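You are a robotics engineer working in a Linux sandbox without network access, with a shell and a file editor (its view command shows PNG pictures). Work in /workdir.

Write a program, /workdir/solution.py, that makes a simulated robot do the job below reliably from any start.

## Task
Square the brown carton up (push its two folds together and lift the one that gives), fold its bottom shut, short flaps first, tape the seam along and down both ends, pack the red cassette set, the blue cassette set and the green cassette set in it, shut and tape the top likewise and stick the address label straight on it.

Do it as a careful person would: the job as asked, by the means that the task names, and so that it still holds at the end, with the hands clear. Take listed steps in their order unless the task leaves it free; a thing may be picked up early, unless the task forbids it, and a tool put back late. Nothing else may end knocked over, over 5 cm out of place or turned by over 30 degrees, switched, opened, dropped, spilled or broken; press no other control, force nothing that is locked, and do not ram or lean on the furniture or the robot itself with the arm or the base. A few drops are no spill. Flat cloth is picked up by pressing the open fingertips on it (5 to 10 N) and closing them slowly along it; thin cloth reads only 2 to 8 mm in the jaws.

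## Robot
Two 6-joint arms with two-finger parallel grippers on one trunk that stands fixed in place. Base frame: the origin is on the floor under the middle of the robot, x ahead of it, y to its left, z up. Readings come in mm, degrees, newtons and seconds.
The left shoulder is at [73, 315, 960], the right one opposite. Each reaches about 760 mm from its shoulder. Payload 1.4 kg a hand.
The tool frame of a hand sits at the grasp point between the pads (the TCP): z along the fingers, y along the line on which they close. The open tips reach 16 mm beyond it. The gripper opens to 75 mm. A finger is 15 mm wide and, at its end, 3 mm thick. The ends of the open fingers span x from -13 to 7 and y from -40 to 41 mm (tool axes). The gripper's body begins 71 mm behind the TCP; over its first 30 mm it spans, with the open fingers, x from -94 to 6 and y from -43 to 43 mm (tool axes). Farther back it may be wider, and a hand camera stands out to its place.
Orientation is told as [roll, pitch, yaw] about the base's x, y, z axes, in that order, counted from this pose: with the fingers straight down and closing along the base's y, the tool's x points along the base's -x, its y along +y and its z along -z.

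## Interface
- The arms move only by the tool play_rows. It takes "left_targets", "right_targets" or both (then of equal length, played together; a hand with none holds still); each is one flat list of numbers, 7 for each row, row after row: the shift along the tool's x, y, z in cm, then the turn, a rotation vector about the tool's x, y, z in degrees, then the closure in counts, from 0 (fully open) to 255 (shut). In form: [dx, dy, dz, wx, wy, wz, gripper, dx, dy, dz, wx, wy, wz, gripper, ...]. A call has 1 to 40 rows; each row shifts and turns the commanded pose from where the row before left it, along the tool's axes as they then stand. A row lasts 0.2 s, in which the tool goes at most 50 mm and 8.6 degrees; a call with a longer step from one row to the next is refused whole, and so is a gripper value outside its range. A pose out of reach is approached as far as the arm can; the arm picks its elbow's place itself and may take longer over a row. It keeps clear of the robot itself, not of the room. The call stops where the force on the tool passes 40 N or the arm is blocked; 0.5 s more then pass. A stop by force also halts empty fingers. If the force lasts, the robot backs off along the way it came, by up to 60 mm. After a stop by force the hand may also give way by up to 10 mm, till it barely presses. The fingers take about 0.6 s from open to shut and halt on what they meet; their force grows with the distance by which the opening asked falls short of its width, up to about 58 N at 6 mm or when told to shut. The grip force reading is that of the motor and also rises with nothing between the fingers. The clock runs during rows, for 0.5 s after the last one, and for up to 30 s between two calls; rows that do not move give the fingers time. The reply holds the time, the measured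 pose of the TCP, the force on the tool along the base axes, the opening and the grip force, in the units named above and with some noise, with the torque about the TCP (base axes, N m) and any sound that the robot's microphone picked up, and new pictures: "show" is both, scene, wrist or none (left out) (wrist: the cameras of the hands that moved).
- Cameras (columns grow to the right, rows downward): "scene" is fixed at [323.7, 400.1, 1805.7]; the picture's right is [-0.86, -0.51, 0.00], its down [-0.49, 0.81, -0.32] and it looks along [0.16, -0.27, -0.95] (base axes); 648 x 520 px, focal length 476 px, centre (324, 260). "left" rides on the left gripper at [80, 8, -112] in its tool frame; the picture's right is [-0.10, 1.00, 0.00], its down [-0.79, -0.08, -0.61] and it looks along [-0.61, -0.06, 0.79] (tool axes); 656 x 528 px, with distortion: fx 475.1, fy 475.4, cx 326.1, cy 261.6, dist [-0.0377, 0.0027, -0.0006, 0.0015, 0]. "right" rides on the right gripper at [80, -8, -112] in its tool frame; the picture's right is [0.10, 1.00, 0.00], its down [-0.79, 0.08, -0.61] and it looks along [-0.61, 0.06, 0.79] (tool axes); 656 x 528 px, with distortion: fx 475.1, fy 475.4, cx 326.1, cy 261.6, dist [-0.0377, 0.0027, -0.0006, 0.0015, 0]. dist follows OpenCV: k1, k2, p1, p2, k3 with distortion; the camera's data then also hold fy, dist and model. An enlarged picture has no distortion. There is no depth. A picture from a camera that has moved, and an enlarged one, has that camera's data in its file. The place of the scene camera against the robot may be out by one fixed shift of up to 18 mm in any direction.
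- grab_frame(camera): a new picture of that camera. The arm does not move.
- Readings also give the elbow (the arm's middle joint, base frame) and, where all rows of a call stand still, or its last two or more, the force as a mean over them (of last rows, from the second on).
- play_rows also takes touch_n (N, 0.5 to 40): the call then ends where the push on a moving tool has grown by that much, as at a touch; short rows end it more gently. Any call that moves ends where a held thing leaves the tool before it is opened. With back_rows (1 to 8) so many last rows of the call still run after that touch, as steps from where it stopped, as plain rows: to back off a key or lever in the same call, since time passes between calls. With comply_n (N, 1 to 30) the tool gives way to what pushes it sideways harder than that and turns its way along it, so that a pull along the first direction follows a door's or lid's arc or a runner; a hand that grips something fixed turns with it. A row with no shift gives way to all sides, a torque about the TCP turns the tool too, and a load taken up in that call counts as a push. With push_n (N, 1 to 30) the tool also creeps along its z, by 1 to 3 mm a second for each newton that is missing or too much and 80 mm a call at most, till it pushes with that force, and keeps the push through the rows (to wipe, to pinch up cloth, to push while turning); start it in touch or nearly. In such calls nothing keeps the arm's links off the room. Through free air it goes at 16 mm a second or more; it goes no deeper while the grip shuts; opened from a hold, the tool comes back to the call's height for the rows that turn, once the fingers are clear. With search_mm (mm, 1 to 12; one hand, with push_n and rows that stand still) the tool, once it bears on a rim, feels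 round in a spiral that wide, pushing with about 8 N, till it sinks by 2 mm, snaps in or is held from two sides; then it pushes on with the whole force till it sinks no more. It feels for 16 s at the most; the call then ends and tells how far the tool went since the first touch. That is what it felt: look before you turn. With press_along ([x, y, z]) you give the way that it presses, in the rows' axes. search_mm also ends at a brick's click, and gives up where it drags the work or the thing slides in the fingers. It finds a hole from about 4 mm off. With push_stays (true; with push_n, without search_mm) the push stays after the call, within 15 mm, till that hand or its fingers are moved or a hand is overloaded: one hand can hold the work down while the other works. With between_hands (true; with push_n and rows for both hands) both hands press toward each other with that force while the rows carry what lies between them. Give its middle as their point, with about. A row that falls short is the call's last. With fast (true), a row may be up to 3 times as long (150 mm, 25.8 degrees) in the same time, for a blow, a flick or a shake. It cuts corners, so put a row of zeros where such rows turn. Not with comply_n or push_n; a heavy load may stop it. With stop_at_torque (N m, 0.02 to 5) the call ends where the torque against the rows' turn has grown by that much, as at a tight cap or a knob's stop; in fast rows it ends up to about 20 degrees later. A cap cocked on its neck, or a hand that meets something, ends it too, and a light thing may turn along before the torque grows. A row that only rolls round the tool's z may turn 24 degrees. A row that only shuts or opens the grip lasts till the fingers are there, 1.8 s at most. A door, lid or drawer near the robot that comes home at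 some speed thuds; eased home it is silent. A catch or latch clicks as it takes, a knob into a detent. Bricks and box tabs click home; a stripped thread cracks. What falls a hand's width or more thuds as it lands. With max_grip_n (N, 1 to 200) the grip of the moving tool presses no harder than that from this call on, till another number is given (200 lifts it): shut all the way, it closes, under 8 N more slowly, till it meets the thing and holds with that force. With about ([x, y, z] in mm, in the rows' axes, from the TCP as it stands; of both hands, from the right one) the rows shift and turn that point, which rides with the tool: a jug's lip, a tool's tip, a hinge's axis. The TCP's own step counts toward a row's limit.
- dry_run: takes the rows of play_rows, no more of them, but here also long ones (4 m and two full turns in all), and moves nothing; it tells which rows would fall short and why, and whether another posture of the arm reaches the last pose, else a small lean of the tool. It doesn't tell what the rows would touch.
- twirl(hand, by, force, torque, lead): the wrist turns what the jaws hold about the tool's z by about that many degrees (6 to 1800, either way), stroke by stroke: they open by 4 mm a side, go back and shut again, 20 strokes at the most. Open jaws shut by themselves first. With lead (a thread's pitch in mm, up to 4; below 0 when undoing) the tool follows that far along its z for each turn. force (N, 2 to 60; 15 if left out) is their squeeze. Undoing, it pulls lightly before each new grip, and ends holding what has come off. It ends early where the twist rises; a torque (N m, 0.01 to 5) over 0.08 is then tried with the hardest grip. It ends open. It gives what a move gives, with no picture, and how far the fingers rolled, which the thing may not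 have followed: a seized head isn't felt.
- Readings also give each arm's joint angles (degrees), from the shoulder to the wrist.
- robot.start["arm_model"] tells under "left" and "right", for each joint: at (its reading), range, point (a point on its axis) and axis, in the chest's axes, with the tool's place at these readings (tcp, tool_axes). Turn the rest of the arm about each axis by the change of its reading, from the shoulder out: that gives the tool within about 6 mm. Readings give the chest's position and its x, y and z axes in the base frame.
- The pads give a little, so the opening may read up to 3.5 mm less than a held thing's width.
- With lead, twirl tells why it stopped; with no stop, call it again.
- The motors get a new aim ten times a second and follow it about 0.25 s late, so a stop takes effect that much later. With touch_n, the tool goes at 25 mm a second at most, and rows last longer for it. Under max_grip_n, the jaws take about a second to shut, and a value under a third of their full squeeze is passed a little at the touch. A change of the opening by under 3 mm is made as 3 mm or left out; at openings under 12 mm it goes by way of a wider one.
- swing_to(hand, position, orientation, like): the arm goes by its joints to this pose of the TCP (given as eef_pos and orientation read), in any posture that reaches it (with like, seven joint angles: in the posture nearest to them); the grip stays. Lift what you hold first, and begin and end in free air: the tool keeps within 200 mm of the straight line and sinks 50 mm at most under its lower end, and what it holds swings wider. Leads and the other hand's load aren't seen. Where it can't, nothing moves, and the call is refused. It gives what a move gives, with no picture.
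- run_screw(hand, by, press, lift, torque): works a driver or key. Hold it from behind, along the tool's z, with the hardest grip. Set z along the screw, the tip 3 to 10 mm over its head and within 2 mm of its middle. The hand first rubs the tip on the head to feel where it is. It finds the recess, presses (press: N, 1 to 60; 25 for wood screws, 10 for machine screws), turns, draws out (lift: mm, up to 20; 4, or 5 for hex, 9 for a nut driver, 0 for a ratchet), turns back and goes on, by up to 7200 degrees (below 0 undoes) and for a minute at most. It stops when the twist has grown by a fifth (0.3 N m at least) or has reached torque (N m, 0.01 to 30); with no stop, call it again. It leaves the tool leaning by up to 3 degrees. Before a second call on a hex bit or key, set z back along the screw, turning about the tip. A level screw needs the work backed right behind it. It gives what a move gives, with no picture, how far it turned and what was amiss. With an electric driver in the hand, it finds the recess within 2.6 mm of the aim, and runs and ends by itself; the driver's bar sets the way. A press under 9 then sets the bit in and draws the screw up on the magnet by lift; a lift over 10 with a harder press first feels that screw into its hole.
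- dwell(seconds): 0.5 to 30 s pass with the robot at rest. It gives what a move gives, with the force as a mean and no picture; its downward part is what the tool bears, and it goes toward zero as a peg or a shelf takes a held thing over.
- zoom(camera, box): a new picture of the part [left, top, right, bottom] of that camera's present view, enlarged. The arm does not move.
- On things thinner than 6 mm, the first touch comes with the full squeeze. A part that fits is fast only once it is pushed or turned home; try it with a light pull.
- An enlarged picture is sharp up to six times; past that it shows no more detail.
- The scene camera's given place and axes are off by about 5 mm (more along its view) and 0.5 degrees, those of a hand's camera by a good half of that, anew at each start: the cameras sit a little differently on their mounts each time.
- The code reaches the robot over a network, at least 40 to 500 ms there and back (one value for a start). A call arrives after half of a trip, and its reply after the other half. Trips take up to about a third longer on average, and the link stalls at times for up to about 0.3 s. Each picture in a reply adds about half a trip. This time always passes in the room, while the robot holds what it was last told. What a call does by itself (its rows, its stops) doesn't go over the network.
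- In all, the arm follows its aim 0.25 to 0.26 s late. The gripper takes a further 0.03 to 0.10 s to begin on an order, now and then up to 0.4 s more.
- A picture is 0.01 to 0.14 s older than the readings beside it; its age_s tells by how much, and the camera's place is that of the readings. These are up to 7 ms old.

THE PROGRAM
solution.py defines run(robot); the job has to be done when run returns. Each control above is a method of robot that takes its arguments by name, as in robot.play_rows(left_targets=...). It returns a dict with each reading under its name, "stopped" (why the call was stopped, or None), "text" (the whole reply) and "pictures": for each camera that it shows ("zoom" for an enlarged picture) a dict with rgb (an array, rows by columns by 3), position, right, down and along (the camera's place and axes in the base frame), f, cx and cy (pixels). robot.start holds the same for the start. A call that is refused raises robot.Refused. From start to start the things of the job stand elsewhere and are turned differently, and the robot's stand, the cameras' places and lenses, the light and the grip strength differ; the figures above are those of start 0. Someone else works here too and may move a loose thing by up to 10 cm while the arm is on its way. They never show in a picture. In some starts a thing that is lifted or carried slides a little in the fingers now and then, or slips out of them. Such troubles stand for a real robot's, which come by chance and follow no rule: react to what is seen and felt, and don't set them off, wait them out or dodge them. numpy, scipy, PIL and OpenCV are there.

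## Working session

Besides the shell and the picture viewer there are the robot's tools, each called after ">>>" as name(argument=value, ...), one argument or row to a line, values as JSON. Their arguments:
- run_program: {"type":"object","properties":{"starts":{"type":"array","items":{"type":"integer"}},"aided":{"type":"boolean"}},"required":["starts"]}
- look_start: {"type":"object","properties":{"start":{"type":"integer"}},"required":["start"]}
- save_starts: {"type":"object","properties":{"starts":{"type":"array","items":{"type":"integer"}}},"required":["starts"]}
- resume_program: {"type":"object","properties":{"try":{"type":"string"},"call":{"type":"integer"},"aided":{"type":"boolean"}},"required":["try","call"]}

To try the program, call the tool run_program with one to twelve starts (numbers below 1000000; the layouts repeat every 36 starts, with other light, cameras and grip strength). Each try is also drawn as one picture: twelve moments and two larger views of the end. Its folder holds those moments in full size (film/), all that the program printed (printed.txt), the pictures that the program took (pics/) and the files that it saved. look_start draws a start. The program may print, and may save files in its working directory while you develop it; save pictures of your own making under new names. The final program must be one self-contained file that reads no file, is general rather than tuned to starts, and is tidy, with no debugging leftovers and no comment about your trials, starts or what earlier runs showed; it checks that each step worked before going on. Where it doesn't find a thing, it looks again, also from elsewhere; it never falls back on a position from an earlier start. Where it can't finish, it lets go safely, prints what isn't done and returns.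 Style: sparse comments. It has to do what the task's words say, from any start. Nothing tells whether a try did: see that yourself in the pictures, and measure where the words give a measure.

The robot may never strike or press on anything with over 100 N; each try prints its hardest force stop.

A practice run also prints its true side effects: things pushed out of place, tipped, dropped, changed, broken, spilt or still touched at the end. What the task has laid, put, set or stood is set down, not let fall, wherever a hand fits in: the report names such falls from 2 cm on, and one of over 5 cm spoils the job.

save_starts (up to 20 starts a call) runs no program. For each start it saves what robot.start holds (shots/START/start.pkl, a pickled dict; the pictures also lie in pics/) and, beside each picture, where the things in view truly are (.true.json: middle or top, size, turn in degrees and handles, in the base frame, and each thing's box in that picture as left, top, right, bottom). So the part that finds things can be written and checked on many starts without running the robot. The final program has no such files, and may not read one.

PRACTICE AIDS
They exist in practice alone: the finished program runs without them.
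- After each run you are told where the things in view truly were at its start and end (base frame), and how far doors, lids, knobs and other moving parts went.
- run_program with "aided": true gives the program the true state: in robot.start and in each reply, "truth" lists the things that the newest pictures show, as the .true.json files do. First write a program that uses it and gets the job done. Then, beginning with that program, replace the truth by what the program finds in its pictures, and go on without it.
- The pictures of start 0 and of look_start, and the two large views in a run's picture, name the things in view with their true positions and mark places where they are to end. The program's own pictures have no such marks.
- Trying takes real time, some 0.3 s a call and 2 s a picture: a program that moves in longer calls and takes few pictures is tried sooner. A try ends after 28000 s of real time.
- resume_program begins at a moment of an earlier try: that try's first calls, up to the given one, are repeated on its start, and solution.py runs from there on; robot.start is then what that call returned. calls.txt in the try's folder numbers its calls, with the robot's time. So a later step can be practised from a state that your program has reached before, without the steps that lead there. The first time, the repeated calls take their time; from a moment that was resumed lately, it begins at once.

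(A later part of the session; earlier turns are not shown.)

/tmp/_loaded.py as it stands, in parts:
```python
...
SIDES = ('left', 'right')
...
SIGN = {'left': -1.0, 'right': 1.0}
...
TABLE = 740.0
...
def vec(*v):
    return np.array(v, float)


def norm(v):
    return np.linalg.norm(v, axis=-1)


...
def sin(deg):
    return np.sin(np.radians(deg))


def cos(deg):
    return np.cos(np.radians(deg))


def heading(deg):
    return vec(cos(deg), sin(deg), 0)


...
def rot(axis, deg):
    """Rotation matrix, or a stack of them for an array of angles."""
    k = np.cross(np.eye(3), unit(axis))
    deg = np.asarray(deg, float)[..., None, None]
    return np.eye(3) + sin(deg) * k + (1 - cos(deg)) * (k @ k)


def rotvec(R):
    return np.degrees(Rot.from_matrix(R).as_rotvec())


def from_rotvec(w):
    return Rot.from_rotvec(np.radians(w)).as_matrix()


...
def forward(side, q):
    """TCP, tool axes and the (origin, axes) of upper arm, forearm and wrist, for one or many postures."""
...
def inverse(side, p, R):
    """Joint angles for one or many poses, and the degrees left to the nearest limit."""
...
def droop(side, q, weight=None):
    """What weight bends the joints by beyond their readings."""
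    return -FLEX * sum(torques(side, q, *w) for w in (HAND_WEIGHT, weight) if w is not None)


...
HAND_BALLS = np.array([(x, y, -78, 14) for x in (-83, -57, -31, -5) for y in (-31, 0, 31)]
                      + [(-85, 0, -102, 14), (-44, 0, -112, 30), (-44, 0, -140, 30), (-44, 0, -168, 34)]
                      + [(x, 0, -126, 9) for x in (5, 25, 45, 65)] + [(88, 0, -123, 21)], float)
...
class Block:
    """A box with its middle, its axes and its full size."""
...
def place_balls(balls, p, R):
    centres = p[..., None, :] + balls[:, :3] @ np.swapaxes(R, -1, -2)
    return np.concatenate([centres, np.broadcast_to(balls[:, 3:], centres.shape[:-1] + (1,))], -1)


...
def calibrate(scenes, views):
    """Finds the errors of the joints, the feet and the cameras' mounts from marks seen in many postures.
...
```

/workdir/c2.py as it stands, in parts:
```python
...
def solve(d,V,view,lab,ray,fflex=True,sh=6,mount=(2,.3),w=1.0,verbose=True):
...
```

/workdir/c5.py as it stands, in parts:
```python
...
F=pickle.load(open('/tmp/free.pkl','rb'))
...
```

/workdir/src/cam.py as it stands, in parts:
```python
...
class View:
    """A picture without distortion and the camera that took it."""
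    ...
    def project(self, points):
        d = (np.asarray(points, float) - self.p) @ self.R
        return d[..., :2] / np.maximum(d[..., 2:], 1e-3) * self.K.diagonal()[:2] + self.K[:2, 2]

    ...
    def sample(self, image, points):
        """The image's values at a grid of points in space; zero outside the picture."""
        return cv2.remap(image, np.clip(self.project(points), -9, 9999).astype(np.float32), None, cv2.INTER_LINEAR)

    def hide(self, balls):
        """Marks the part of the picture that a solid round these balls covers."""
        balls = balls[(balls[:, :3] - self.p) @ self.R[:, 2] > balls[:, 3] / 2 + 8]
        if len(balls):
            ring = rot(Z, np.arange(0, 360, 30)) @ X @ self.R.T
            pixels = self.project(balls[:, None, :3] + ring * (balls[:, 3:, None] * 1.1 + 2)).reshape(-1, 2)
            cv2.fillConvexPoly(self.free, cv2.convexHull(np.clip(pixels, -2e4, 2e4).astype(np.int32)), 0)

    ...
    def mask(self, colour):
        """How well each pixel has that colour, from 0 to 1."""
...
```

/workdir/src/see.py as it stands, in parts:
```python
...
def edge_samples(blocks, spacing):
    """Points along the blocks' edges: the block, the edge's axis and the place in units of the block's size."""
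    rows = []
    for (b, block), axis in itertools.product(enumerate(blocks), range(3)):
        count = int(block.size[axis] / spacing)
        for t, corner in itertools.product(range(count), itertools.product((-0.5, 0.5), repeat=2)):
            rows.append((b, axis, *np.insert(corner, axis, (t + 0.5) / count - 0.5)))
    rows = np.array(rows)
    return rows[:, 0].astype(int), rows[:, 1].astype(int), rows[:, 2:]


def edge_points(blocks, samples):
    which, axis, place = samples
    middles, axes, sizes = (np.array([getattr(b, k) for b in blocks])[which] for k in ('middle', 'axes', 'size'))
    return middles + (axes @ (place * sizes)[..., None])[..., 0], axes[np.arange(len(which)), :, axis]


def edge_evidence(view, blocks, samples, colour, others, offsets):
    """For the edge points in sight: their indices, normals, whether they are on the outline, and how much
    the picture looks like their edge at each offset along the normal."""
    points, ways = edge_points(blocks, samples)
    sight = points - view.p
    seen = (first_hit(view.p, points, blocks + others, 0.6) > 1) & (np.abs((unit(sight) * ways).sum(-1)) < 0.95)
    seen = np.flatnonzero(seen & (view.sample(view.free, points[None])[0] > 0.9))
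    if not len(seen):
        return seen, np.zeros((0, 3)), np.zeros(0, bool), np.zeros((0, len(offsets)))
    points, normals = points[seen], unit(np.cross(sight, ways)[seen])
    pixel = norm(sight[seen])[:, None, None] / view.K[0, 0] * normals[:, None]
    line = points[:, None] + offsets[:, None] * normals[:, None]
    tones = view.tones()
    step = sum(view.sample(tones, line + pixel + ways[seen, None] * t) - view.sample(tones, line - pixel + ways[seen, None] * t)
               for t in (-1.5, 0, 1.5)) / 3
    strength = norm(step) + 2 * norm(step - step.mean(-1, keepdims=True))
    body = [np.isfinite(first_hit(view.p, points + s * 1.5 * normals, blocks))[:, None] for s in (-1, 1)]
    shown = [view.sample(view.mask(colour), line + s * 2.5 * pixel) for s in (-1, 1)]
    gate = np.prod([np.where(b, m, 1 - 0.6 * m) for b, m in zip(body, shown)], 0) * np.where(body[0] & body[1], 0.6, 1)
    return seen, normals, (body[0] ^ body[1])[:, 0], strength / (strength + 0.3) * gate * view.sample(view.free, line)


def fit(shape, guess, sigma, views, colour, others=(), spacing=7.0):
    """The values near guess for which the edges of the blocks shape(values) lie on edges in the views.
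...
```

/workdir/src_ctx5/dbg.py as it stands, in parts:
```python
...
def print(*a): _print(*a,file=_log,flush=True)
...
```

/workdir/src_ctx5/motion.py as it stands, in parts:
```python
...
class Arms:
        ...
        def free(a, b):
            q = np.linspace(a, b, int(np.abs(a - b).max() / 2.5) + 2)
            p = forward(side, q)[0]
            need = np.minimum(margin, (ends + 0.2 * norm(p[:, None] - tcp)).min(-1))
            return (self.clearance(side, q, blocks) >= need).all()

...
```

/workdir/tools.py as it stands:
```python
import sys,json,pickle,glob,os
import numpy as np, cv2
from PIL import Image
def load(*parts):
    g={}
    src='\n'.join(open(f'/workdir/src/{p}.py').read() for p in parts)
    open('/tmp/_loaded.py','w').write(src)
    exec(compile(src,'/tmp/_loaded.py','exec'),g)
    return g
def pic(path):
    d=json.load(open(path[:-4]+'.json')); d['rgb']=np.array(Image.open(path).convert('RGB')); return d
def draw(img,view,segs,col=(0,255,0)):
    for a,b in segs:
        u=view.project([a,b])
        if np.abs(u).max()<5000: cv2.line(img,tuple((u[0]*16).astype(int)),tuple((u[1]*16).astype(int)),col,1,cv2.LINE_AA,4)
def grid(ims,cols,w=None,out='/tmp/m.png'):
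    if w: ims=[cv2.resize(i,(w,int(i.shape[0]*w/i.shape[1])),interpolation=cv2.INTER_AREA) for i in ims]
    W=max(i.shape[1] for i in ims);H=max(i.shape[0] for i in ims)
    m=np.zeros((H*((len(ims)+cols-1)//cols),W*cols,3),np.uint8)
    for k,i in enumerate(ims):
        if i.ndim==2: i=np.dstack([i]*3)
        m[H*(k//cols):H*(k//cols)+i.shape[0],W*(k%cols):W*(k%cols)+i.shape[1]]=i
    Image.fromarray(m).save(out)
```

```bash
cd /workdir; cat > src/box.py <<'EOF'
LENGTH, WIDTH, DEPTH, FLAP = 200.0, 140.0, 96.0, 72.0
SHORT, LONG = [(0, 1), (0, -1)], [(1, 1), (1, -1)]
FLAPS = SHORT + LONG
CASSETTE = vec(112, 37, 72)


class Carton:
    """The carton: its middle, its axes (along its length, across it, out of the end being worked on),
    the angle between its walls and the angles by which the flaps of that end and of the other are folded in."""

    def __init__(self, middle, axes, shear=90.0, folds=(0, 0, 0, 0), under=(0, 0, 0, 0)):
        self.middle, self.shear = np.array(middle, float), shear
        self.axes = rot(Z, axes) if np.isscalar(axes) else axes
        self.folds, self.under = np.array(folds, float), np.array(under, float)

    def but(self, **changes):
        return Carton(**{**vars(self), **changes})

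    def at(self, *local):
        return self.middle + self.axes @ vec(*local)

    def wall(self, flap):
        """The middle of a wall (axis, sign) and its outward normal."""
        (axis, sign), c, s = flap, cos(self.shear), sin(self.shear)
        out = self.axes @ (Y if axis else vec(s, -c, 0)) * sign
        return self.at(*(vec(c, s, 0) * WIDTH if axis else X * LENGTH) * sign / 2) + 2 * out, out

    def flap_axes(self, flap, angle, end=1):
        """Outward, along the crease and toward the free edge, for a flap folded in by angle."""
        out, up = self.wall(flap)[1], self.axes[:, 2] * end
        crease = np.cross(up, out)
        return rot(crease, -np.asarray(angle, float)) @ np.column_stack([out, crease, up])

    def on_flap(self, flap, angle, radius, along=0.0, off=0.0, end=1):
        hinge = self.wall(flap)[0] + self.axes[:, 2] * (44, 48)[flap[0]] * end
        local = np.stack(np.broadcast_arrays(off, along, radius), -1)[..., None]
        return hinge + (self.flap_axes(flap, angle, end) @ local)[..., 0]

    def flap(self, flap, angle=None, end=1):
        angle = (self.folds if end > 0 else self.under)[FLAPS.index(flap)] if angle is None else angle
        middle = self.on_flap(flap, angle, FLAP / 2, end=end)
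        return Block(middle[..., None, :] if np.ndim(angle) else middle, self.flap_axes(flap, angle, end), (3, (134, 196)[flap[0]], FLAP))

    def walls(self):
        return [Block(self.wall(f)[0], self.flap_axes(f, 0), ((3, WIDTH, 88), (3, LENGTH, DEPTH))[f[0]]) for f in FLAPS]

    def plates(self):
        return self.walls() + [self.flap(f, end=end) for end in (1, -1) for f in FLAPS]

    def body(self, above=0.0, below=FLAP):
        size = LENGTH + 8 + WIDTH * abs(cos(self.shear)), WIDTH * sin(self.shear) + 8, DEPTH + above + below
        return Block(self.at(0, 0, (above - below) / 2), self.axes, size)


def lying(x, y, yaw, shear=2.0):
    """The carton on its front wall, whose middle is at (x, y), with its bottom as the end being worked on."""
    u = heading(yaw)
    middle = vec(x, y, TABLE + 3.7 + WIDTH / 2 * sin(shear)) + u * WIDTH / 2 * cos(shear)
    return Carton(middle, np.column_stack([u, Z, np.cross(u, Z)]), shear)


def cassette(x, y, yaw):
    return Block((x, y, TABLE + CASSETTE[2] / 2), yaw, CASSETTE)
EOF
cat >> tools.py <<'EOF'
def overlay(G,v,blocks,col=(0,255,0),size=None,centre=None,out=420,others=()):
    S=G['edge_samples'](blocks,5); P,_=G['edge_points'](blocks,S); P=P[G['first_hit'](v.p,P,list(blocks)+list(others),.6)>1]
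    c=np.mean([b.middle for b in blocks],0) if centre is None else centre
    size=size or 2.2*np.linalg.norm(P-c,axis=1).max()
    k=out/(size*v.K[0,0]/max((c-v.p)@v.R[:,2],50)); u0=v.project(c); M=np.array([[k,0,out/2-k*u0[0]],[0,k,out/2-k*u0[1]]])
    img=cv2.warpAffine((v.rgb*(0.55+0.45*v.free[...,None])).astype(np.uint8),M,(out,out),flags=cv2.INTER_CUBIC)
    img=np.clip(img*1.25,0,255).astype(np.uint8)
    for u in v.project(P)*k+M[:,2]:
        if np.abs(u).max()<3000: cv2.circle(img,tuple(np.rint(u*16).astype(int)),10,col,-1,cv2.LINE_AA,4)
    return img
EOF
cat > c7.py <<'EOF'
from tools import *
import time
G=load('kin','space','cam','calib','box','see'); globals().update(G)
np.set_printoptions(precision=1,suppress=True,linewidth=200)
FINGER=np.array([(1,1.5,14,2),(6,1.5,14,1),(-5,1.5,14,1),(6,0,-70,1),(6,22,-70,1),(-94,0,-70,1),(-94,22,-70,1)],float)
def cal_views(st):
    d=pickle.load(open(f'runs/053_start{st}/cal.pkl','rb')); V=[]
    for n,p,h,_ in d:
        v=View(p,n)
        if h is not None: v.joints=inverse(n,*h)[0]; v.mount=(v.p-h[0])@h[1],h[1].T@v.R
        V.append(v)
    f=f'/tmp/E{st}b.pkl'
    if not os.path.exists(f): pickle.dump(calibrate(V[:10],V[10:]),open(f,'wb'))
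    e,P,n,(p,R)=pickle.load(open(f,'rb'))
    for i,v in enumerate(V):
        k=max(0,i-9); v.p,v.R=p[k],R[k]
        if k:
            s=v.source; tp,tR,_=forward(s,v.joints+droop(s,v.joints)+e[s][6:12]); tp=tp+e[s][12:]
            for sg in(1,-1): v.hide(place_balls((FINGER+vec(0,37.5,0,0))*vec(1,sg,1,1),tp,tR))
            v.hide(place_balls(HAND_BALLS[:12],tp,tR))
    for src in('scene',*SIDES):
        pts=GROUND[36:90:3,70:250:3]; c=np.concatenate([v.sample(v.rgb,pts)[v.sample(v.free,pts)>.9] for v in V if v.source==src]).astype(float)
        w=np.median(c[c.min(1)>0.6*np.percentile(c.min(1),85)],0)
        for v in V:
            if v.source==src: v.white=w
    T={}
    for x in d:
        for t in x[3]: T[t['name']+str(t.get('centre'))]=t
    return V,list(T.values()),e,P
if __name__=='__main__':
  ims=[]
  for st in(13,2,7,24):
    V,T,e,P=cal_views(st); print(st,e['scene'],e['left'][6:],e['right'][6:])
    for name,VV in(('wrist',V[10:]),('scene',V[1:10])):
      for t in T:
        if t['name'] in('brown carton','cassette set'):
            g=vec(*t['centre'][:2],t['yaw'],0); t0=time.time()
            if t['name']=='brown carton': shape=lambda x:(lambda c:c.but(middle=c.middle+Z*x[3]).plates())(lying(*x[:3])); col='card'
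            else:
                shape=lambda x:[Block(vec(x[0],x[1],776+x[3]),x[2],CASSETTE)]
                col=max(('red','green','blue'),key=lambda c:sum(v.sample(v.mask(c),np.array([[t['centre']]])).sum() for v in V))
            x,s,n=fit(shape,g,(8,8,2,6 if name=='wrist' else .01),VV,col); print('  ',name,col,g[:3],x-g,round(s,2),n,round(time.time()-t0,1))
            if st==13 and name=='wrist':
                B=shape(x); vs=sorted(VV,key=lambda v:-v.sample(v.free,np.array([[b.middle for b in B]])).sum()/norm(v.p-B[0].middle))[:3 if col=='card' else 1]
                ims+=[overlay(G,v,B,out=560) for v in vs]
  grid(ims,3)
EOF
python3 c7.py
```

```text
13 [-4.8 -0.6  7.7 -0.4  0.7  0.2] [-0.1 -0.2  0.3  1.9 -1.9 -0.9 -0.7  0.2 -3.2] [ 0.3 -0.3  0.9  2.6  0.9 -0.6  2.3  0.5  1.4]
   wrist card [487.  71. -88.] [-16.5  -3.5   0.   -4.1] 0.77 24717.0 6.1
   wrist red [334. 405. -81.] [-10.5  -3.7  -0.4  -5. ] 0.84 1064.0 4.2
   wrist blue [346. 212. 174.] [-12.1  -2.7   0.1  -2.9] 0.87 2856.0 0.5
   wrist green [ 508.  344. -116.] [-12.1  -4.2   0.3  -6.3] 0.9 3010.0 0.5
   scene card [487.  71. -88.] [-12.5  -2.9  -0.2  -0. ] 0.76 3591.0 0.9
   scene red [334. 405. -81.] [-10.6  -4.2   0.6  -0. ] 0.8 448.0 0.1
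   scene blue [346. 212. 174.] [-11.8  -1.6  -0.    0. ] 1.0 315.0 0.1
   scene green [ 508.  344. -116.] [-13.6  -5.    0.4   0. ] 0.85 896.0 0.2
2 [13.4 -9.4  2.8  0.2 -0.4 -0.3] [ 0.2 -0.2 -0.2  0.5  1.   3.2  7.9 -0.4 -1.7] [  0.4  -0.6   0.4  -5.3   1.6   2.3 -11.3   2.7   1. ]
   wrist card [332.  62. -83.] [ 4.  -0.3 -0.4 -0.7] 0.92 10934.0 4.0
   wrist red [ 292.  254. -165.] [ 6.4 -1.2  0.8 -1.4] 0.89 2212.0 3.8
   wrist blue [414. 362.  10.] [ 5.7 -0.7 -0.2 -3.2] 0.74 2121.0 0.5
   wrist green [ 336.  498. -124.] [ 3.6 -0.1  1.  -1. ] 0.72 567.0 0.2
   scene card [332.  62. -83.] [ 3.6  3.1 -0.1 -0. ] 0.31 2205.0 0.9
   scene red [ 292.  254. -165.] [ 6.7 -3.6 -0.4  0. ] 0.38 707.0 0.1
   scene blue [414. 362.  10.] [ 6.2 -4.6  0.2 -0. ] 1.0 686.0 0.1
   scene green [ 336.  498. -124.] [ 5.9 -4.6  0.1  0. ] 1.0 434.0 0.1
7 [14.6 11.1  1.6 -0.3 -0.2 -0.3] [-0.2 -0.4  0.3 -0.8 -1.2  0.1  2.5 -3.3 -3.5] [-0.   0.   0.1 -3.1  1.  -0.6 -6.2  0.5  3.1]
   wrist red [532. 156.  -6.] [ 2.8 -5.  -0.  -5.8] 0.92 6741.0 4.2
   wrist blue [ 611.  258. -171.] [ 2.7 -5.4 -0.  -7. ] 0.79 4795.0 0.9
   wrist green [ 463.  408. -111.] [ 3.2 -6.1  0.2 -7.6] 0.85 1862.0 0.4
   wrist card [530. -49. -97.] [ 1.2 -6.3  0.6 -6.7] 0.86 22757.0 6.2
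   scene red [532. 156.  -6.] [ 1.6 -5.7  0.6  0. ] 0.79 560.0 0.2
   scene blue [ 611.  258. -171.] [ 0.9 -5.5 -0.6  0. ] 0.65 581.0 0.1
   scene green [ 463.  408. -111.] [ 2.  -8.5 -0.4  0. ] 0.7 735.0 0.1
   scene card [530. -49. -97.] [ 3.2 -5.8  0.5  0. ] 0.82 3836.0 0.9
24 [-1.8 -3.2  4.1 -0.6  0.5  0.2] [ 0.1  0.  -0.   0.7 -1.2 -0.5 -6.9 -0.5  1. ] [-0.5 -0.3  0.5  4.8  0.2 -1.8  7.4  1.3 -2.1]
   wrist card [349. 130. -71.] [-14.   -2.9  -0.9  -2. ] 0.95 14616.0 5.0
   wrist red [541. 336. 108.] [-11.   -4.7  -0.2  -3.4] 0.97 3528.0 3.8
   wrist blue [379. 317. -24.] [-12.   -3.7  -0.2  -0.3] 0.8 2149.0 0.5
   wrist green [406. 455.  62.] [-10.5  -3.5   0.3  -0.8] 0.77 966.0 0.2
   scene card [349. 130. -71.] [-14.8  -0.2  -0.8   0. ] 0.56 2254.0 0.8
   scene red [541. 336. 108.] [-11.   -3.6  -0.2  -0. ] 0.61 889.0 0.2
   scene blue [379. 317. -24.] [-11.7  -3.5  -0.7   0. ] 0.78 623.0 0.1
   scene green [406. 455.  62.] [-10.7  -4.1   0.4  -0. ] 1.0 455.0 0.1
```

View /tmp/m.png

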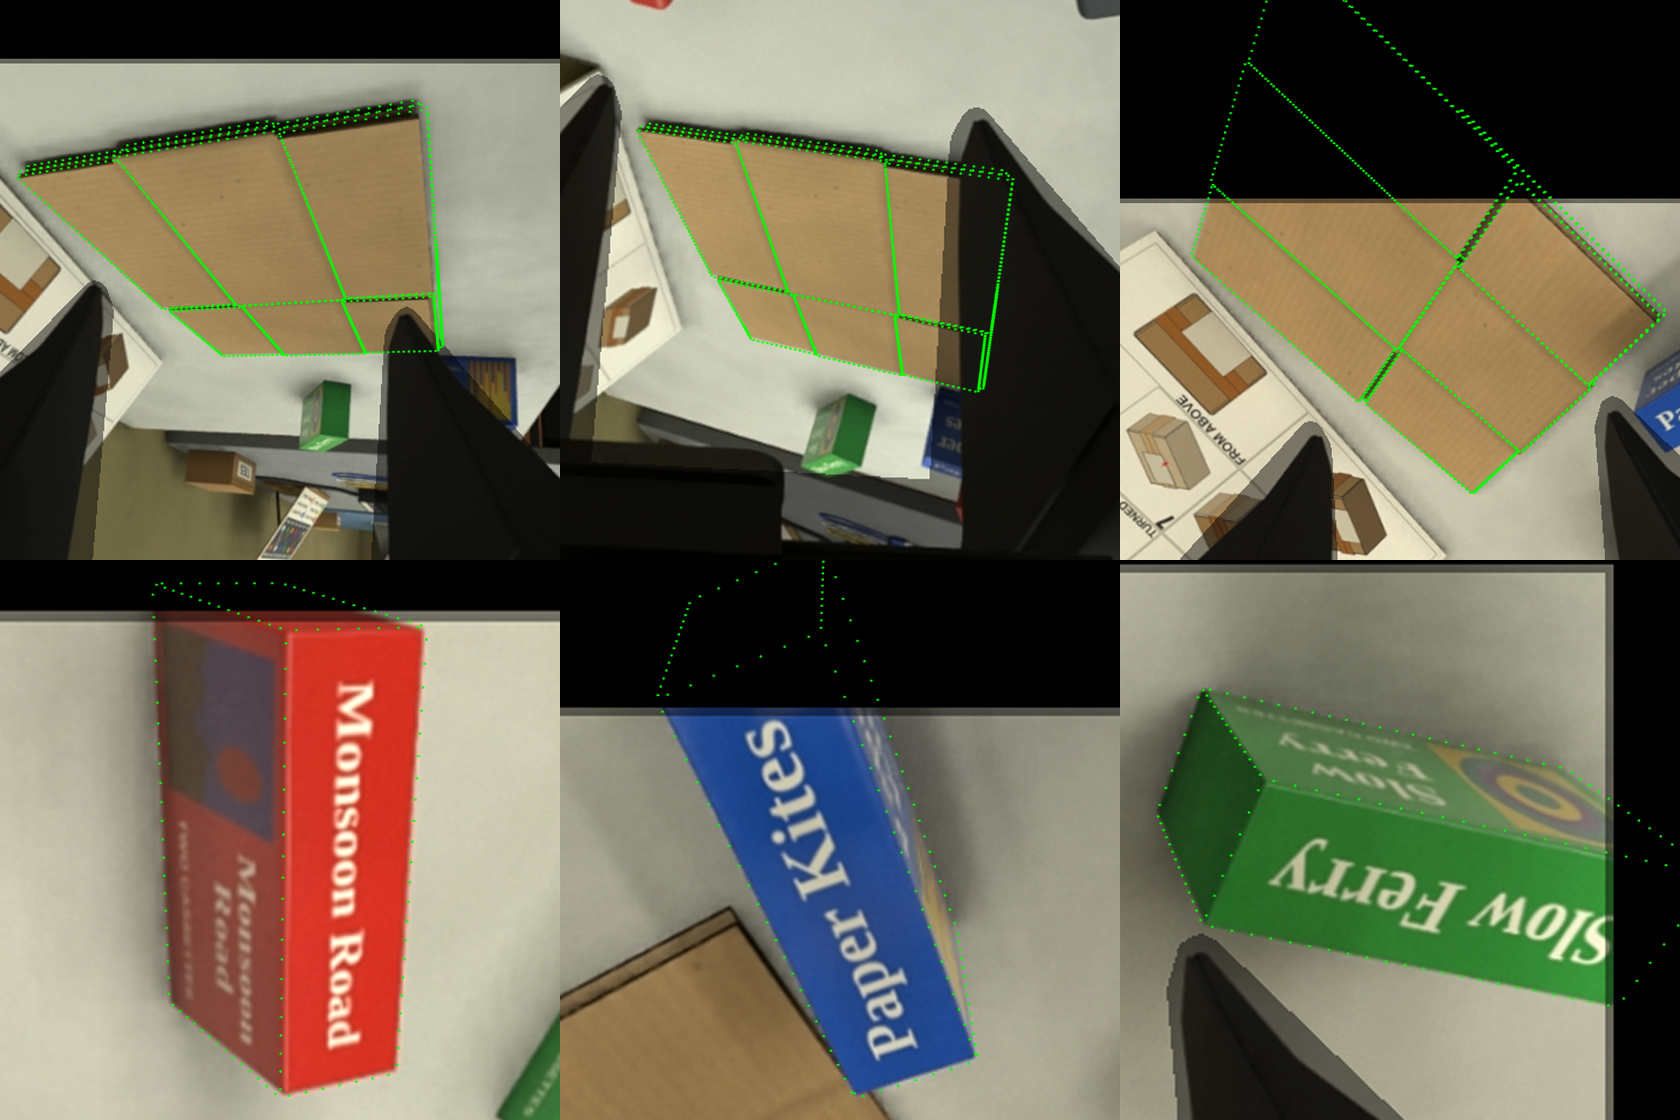

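```bash
cd /workdir; cat > c8.py <<'EOF'
from c7 import *
V,T,e,P=cal_views(13)
c=lying(487-12,71-3.3,-88); c=c.but(middle=c.middle-Z*4.1); B=c.plates()
ims=[]
for pt in [c.at(170,0,120),c.at(-170,0,120),c.at(170,0,-120),c.at(-170,0,-120),c.at(-30,0,120),c.at(30,0,120)]:
    vs=[v for v in V[10:] if (v.sample(v.free,pt+np.array([[[15,0,0],[-15,0,0],[0,15,0],[0,-15,0]]]))>.9).all()]
    vs=sorted(vs,key=lambda v:norm(v.p-pt))
    ims+=[overlay(G,v,B,centre=pt,size=70,out=400) for v in vs[:2]]
grid(ims,4)
EOF
python3 c8.py
```

```text
(no output)
```

View /tmp/m.png

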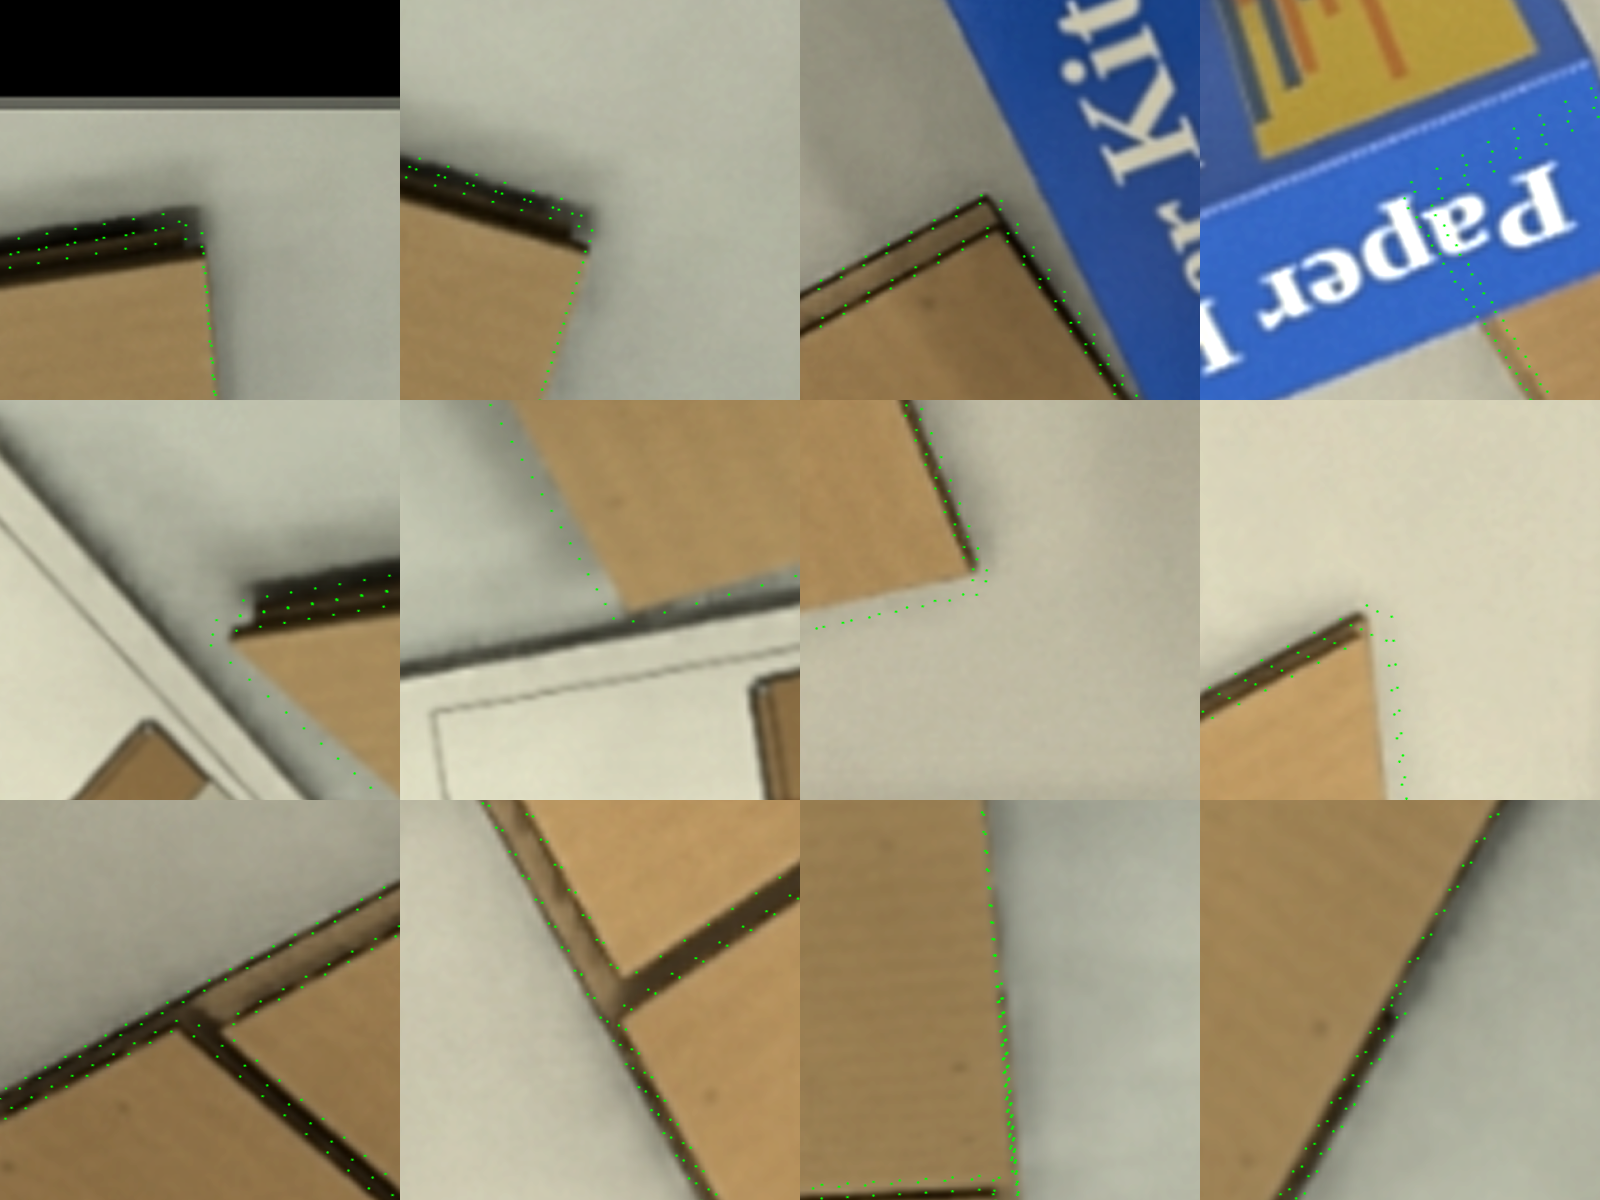

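```bash
cd /workdir; python3 - <<'EOF'
s=open('src/see.py').read()
s=s.replace("""    points, ways = edge_points(blocks, samples)
    sight""","""    blocks = [facing(b, view.p) for b in blocks]
    points, ways = edge_points(blocks, samples)
    sight""")
s=s.replace('''def edge_evidence(''','''def facing(block, eye):
    """Of a thin plate, whose rims look dark, only the face that is turned to the eye."""
    if block.size[0] > 5:
        return block
    normal = block.axes[:, 0] * np.sign((eye - block.middle) @ block.axes[:, 0])
    return Block(block.middle + normal * block.size[0] / 2, block.axes, block.size * vec(0, 1, 1))


def edge_evidence(''')
s=s.replace("""        for t, corner in itertools.product(range(count), itertools.product((-0.5, 0.5), repeat=2)):
""","""        corners = itertools.product((-0.5, 0.5) if block.size[0] > 5 else (0,), (-0.5, 0.5))
        for t, corner in itertools.product(range(count), corners):
""")
open('src/see.py','w').write(s)
s=open('tools.py').read()
s=s.replace("    S=G['edge_samples'](blocks,5); P","    S=G['edge_samples'](blocks,5); blocks=[G['facing'](b,v.p) for b in blocks]; P")
open('tools.py','w').write(s)
EOF
cat > c9.py <<'EOF'
from c7 import *
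np.set_printoptions(precision=2)
out={}
for st in(13,2,7,24):
    V,T,e,P=cal_views(st); n=pickle.load(open(f'/tmp/E{st}b.pkl','rb'))[2]
    VV=[v for v,k in zip(V[10:],n[1:]) if k>60]
    t=[t for t in T if t['name']=='brown carton'][0]; g=vec(*t['centre'][:2],t['yaw'],0,0,0,0,0); c0=lying(*g[:3]).middle
    def shape(x):
        c=lying(*x[:3]); R=from_rotvec([x[4],x[5],0]); c=c.but(middle=c.middle+Z*x[3],axes=R@c.axes); S=np.diag([1+x[6]/100,1,1+x[7]/100])
        return [Block(c.middle+c.axes@S@c.axes.T@(b.middle-c.middle),b.axes,b.size*vec(1,1+x[6]/100,1+x[7]/100)) for b in c.plates()]
    x,s,m=fit(shape,g,(8,8,2,6,.7,.7,.5,.5),VV,'card',spacing=12); x,s,m=fit(shape,x,(1,1,.3,1,.3,.3,.4,.4),VV,'card',spacing=12); print(st,len(VV),'card',x-g,round(s,2),m)
    g=g[:4]; x,s,m=fit(lambda y:shape(np.r_[y,0,0,0,0]),g,(8,8,2,6),V[10:],'card',spacing=12); print('    all',x-g,round(s,2))
    c=P[(norm(P-np.median(P,0))<260)&(P[:,2]>760)]; 
    for _ in range(5):
        m=c.mean(0); nn=np.linalg.svd(c-m,full_matrices=False)[2][2]; d=np.abs((c-m)@nn); c=c[d<max(1,2.5*np.median(d))]
    print('    leaflet lean',np.degrees(np.arcsin(abs(nn[2]))),m,np.median(d))
EOF
python3 c9.py
```

```text
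13 37 card [-13.6   -2.06  -0.37  -4.09  -0.52   0.68  -0.78  -1.4 ] 0.99 14136
    all [-16.32  -2.64   0.02  -4.44] 0.86
    leaflet lean 30.68916584297166 [738.33   1.16 896.87] 0.1821978432508688
2 36 card [ 3.58  0.12 -0.16 -1.89  0.28  0.12 -0.59  0.6 ] 0.91 4860
    all [ 4.09  0.19 -0.42 -1.62] 0.92
    leaflet lean 30.416801917298038 [738.59  10.8  901.42] 0.21189516748280354
7 33 card [-0.53 -4.68  0.38 -5.04  0.    0.49 -0.48  0.81] 0.95 11628
    all [ 0.33 -5.4   0.46 -5.81] 0.89
    leaflet lean 30.66073981812836 [928.41  28.64 897.71] 0.3263707990548056
24 37 card [-13.04  -2.17  -0.87  -1.46  -0.     0.3   -0.29  -1.23] 0.99 5904
    all [-14.18  -2.73  -0.91  -1.9 ] 0.98
    leaflet lean 30.58610829177958 [798.86 129.53 899.34] 0.24895304784041564
```

```bash
cd /workdir; cat > c10.py <<'EOF'
import c5
from c5 import *
# true gauge: leaflet leans 30 deg
lean={}
for st,f in F.items():
    P=f['P']; c=P[(norm(P-np.median(P,0))<260)&(P[:,2]>760)]
    for _ in range(6):
        m=c.mean(0); nn=np.linalg.svd(c-m,full_matrices=False)[2][2]; d=np.abs((c-m)@nn); c=c[d<max(1,2.5*np.median(d))]
    lean[st]=np.degrees(np.arcsin(abs(nn[2]))); print(st,lean[st])
def link(s,q):
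    p,R,((sh,R1),(el,R2),(wr,R3))=forward(s,q); a=R1[...,1]
    t=lambda P,o:(np.cross(P-o,-Z)*a).sum(-1)/1000
    mid=(el+wr)/2
    return np.column_stack([0*q[:,0],t((sh+el)/2,sh)*12+t(mid,sh)*10+t(wr,sh)*6,t(mid,el)*10+t(wr,el)*6,0*q[:,0],0*q[:,0],0*q[:,0]])
for A in S: A['link']=link(A['s'],A['q'])
def fit(mode):
    sa=np.r_[[.5]*3,[2.5]*3,[5]*3,[2.5]*3,[.3]*3,[.5*('t' in mode)+1e-4]*2]
    sg=np.r_[[10]*3,.3,.1,1,.01]; ss=np.r_[[1]*6,[1*('m' in mode)+1e-4]*6,[.1]*6,[3*('c' in mode)+1e-4]*3,[3*('k' in mode)+1e-4]*3]; ns=len(ss)
    n=len(sa); sig=np.r_[np.tile(sa,8),np.tile(sg,4),ss]
    def one(A,y,g,h):
        tau=A['tau']+A['link']*('l' in mode)
        q=A['q']+y[:6]+tau*h[:6]+h[6:12]+h[12:18]*np.sign(A['mv'])
        p,R,_=forward(A['s'],q); T=from_rotvec([*y[15:17],0]); b=vec(60,-300*SIGN[A['s']],960)
        p=(p+(R@(A['lp']+y[9:12]+h[18:21])[...,None])[...,0]-b)@T.T+b+y[6:9]; R=T@R@from_rotvec(y[12:15])@A['lR']
        G=from_rotvec(g[3:6]-Y*(lean[A['st']]-30)); c=vec(500,0,900); P=(A['p']-c)@G.T*(1+g[6])+c+g[:3]
        return np.hstack([p-P,rotvec(R@np.swapaxes(G@A['R'],1,2))])
    def errs(v): return [one(A,v[i*n:i*n+n],v[8*n+i//2*7:8*n+i//2*7+7],v[-ns:]) for i,A in enumerate(S)]
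    W=1/np.r_[[.6]*3,[.09]*3]; v=np.zeros(len(sig))
    for it in range(3):
        r0=np.concatenate([(e*W).ravel() for e in errs(v)]); J=np.zeros((len(r0),len(v))); off=np.r_[0,np.cumsum([len(A['q'])*6 for A in S])]
        for i,A in enumerate(S):
            for j in np.r_[i*n:i*n+n,8*n+i//2*7:8*n+i//2*7+7,len(v)-ns:len(v)]:
                if sig[j]<1e-3: continue
                w=v.copy(); w[j]+=1e-3
                J[off[i]:off[i+1],j]=((one(A,w[i*n:i*n+n],w[8*n+i//2*7:8*n+i//2*7+7],w[-ns:])*W).ravel()-r0[off[i]:off[i+1]])/1e-3
        wt=1/(1+(r0/3)**2); H=J.T@(J*wt[:,None])+np.diag(1/sig**2); v=v-np.linalg.solve(H,J.T@(r0*wt)+v/sig**2)
    E=np.vstack(errs(v)); print(mode.ljust(5),'rms',np.sqrt((E**2).mean(0)),'ev',round(np.linalg.slogdet(H*np.outer(sig,sig))[1]+(9*np.log1p(((E*W)/3)**2)).sum()+((v/sig)**2).sum()),'flex',np.array2string(v[-ns:][:6],precision=3),'mean',v[-ns:][6:12],v[-6:-3])
    return v,n
for mode in('','l','m','ml','t','tl','tm','tml','tmlc'): v,n=fit(mode)
v,n=fit('tl'); print(v[:8*n].reshape(8,n)); print(v[8*n:8*n+28].reshape(4,7)*[1,1,1,1,1,1,100])
EOF
python3 c10.py
```

```text
13 30.906479789882628
2 30.55305548060103
7 30.696752416347756
24 30.930181231618914
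      rms [0.55 0.63 0.76 0.11 0.09 0.11] ev 1693 flex [ 0.     0.118 -0.067  0.375  0.553  0.382] mean [0. 0. 0. 0. 0. 0.] [0. 0. 0.]
l     rms [0.55 0.64 0.76 0.11 0.09 0.11] ev 1700 flex [ 0.     0.036 -0.006  0.377  0.557  0.399] mean [0. 0. 0. 0. 0. 0.] [0. 0. 0.]
m     rms [0.55 0.62 0.75 0.11 0.09 0.11] ev 1701 flex [ 0.     0.126 -0.118  0.418  0.558  0.393] mean [ 0.02 -0.15  0.42  0.09  0.04  0.06] [0. 0. 0.]
ml    rms [0.55 0.64 0.76 0.11 0.09 0.11] ev 1711 flex [ 0.     0.036 -0.025  0.393  0.56   0.406] mean [0.01 0.01 0.23 0.1  0.03 0.06] [0. 0. 0.]
t     rms [0.55 0.61 0.7  0.09 0.09 0.1 ] ev 1594 flex [ 0.     0.126 -0.077  0.41   0.766  0.51 ] mean [0. 0. 0. 0. 0. 0.] [0. 0. 0.]
tl    rms [0.55 0.62 0.7  0.09 0.09 0.1 ] ev 1602 flex [ 0.     0.038 -0.01   0.408  0.759  0.527] mean [0. 0. 0. 0. 0. 0.] [0. 0. 0.]
tm    rms [0.55 0.61 0.7  0.09 0.08 0.1 ] ev 1599 flex [ 0.     0.131 -0.149  0.472  0.762  0.533] mean [ 0.04 -0.02  0.56  0.04  0.01  0.11] [0. 0. 0.]
tml   rms [0.55 0.62 0.7  0.09 0.09 0.1 ] ev 1611 flex [ 0.     0.038 -0.043  0.437  0.763  0.547] mean [0.03 0.15 0.38 0.05 0.01 0.1 ] [0. 0. 0.]
tmlc  rms [0.55 0.62 0.7  0.09 0.09 0.1 ] ev 1618 flex [ 0.     0.038 -0.043  0.437  0.762  0.545] mean [0.03 0.14 0.38 0.05 0.01 0.1 ] [-0.56  0.06 -0.05]
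tl    rms [0.55 0.62 0.7  0.09 0.09 0.1 ] ev 1602 flex [ 0.     0.038 -0.01   0.408  0.759  0.527] mean [0. 0. 0. 0. 0. 0.] [0. 0. 0.]
[[ 0.01  0.    0.26  1.8  -1.95 -0.88  0.08  1.85 -2.66 -3.19  0.05  2.66  0.21  0.14  0.    0.09 -0.45]
 [ 0.17  0.4   0.55  2.7   0.88 -0.53  0.42 -1.09  0.81 -1.23 -0.97  3.45 -0.1  -0.33  0.03 -0.02 -0.77]
 [-0.11  0.16 -0.13  0.45  0.99  3.27  8.41 -0.3  -2.47  1.15 -0.53 -1.41 -0.01  0.52 -0.03  0.02 -0.53]
 [ 0.77 -0.28  0.36 -5.47  1.59  2.27 -8.89  0.45  1.03 -0.2   1.41  1.46 -0.03 -0.13 -0.01  0.01 -0.24]
 [-0.31 -0.47  0.42 -0.76 -1.26  0.14  3.39 -0.83 -5.92  3.05  0.63 -5.27  0.23  0.13 -0.01  0.07 -0.54]
 [ 0.04  0.75  0.14 -3.42  0.94 -0.49 -3.82  0.65  4.01 -2.43  1.48 -0.7   0.23 -0.19 -0.05  0.01 -0.74]
 [ 0.11  0.49 -0.15  0.8  -1.16 -0.46 -6.08  0.76 -0.28 -4.81 -0.9   2.23  0.09  0.15  0.02  0.04 -0.8 ]
 [-0.49  0.12  0.03  4.97  0.13 -1.94  6.05 -0.54 -1.89  2.9  -0.66 -2.83  0.03  0.04 -0.01  0.06 -0.26]]
[[-2.03 -3.07  7.41  0.04  0.05 -0.45  0.13]
 [ 1.94 -0.61  5.75  0.06  0.04  0.15 -0.13]
 [ 1.72  0.74  7.66  0.17  0.06  0.05 -0.15]
 [ 0.13 -0.89  8.65 -0.06  0.05 -0.04 -0.13]]
```

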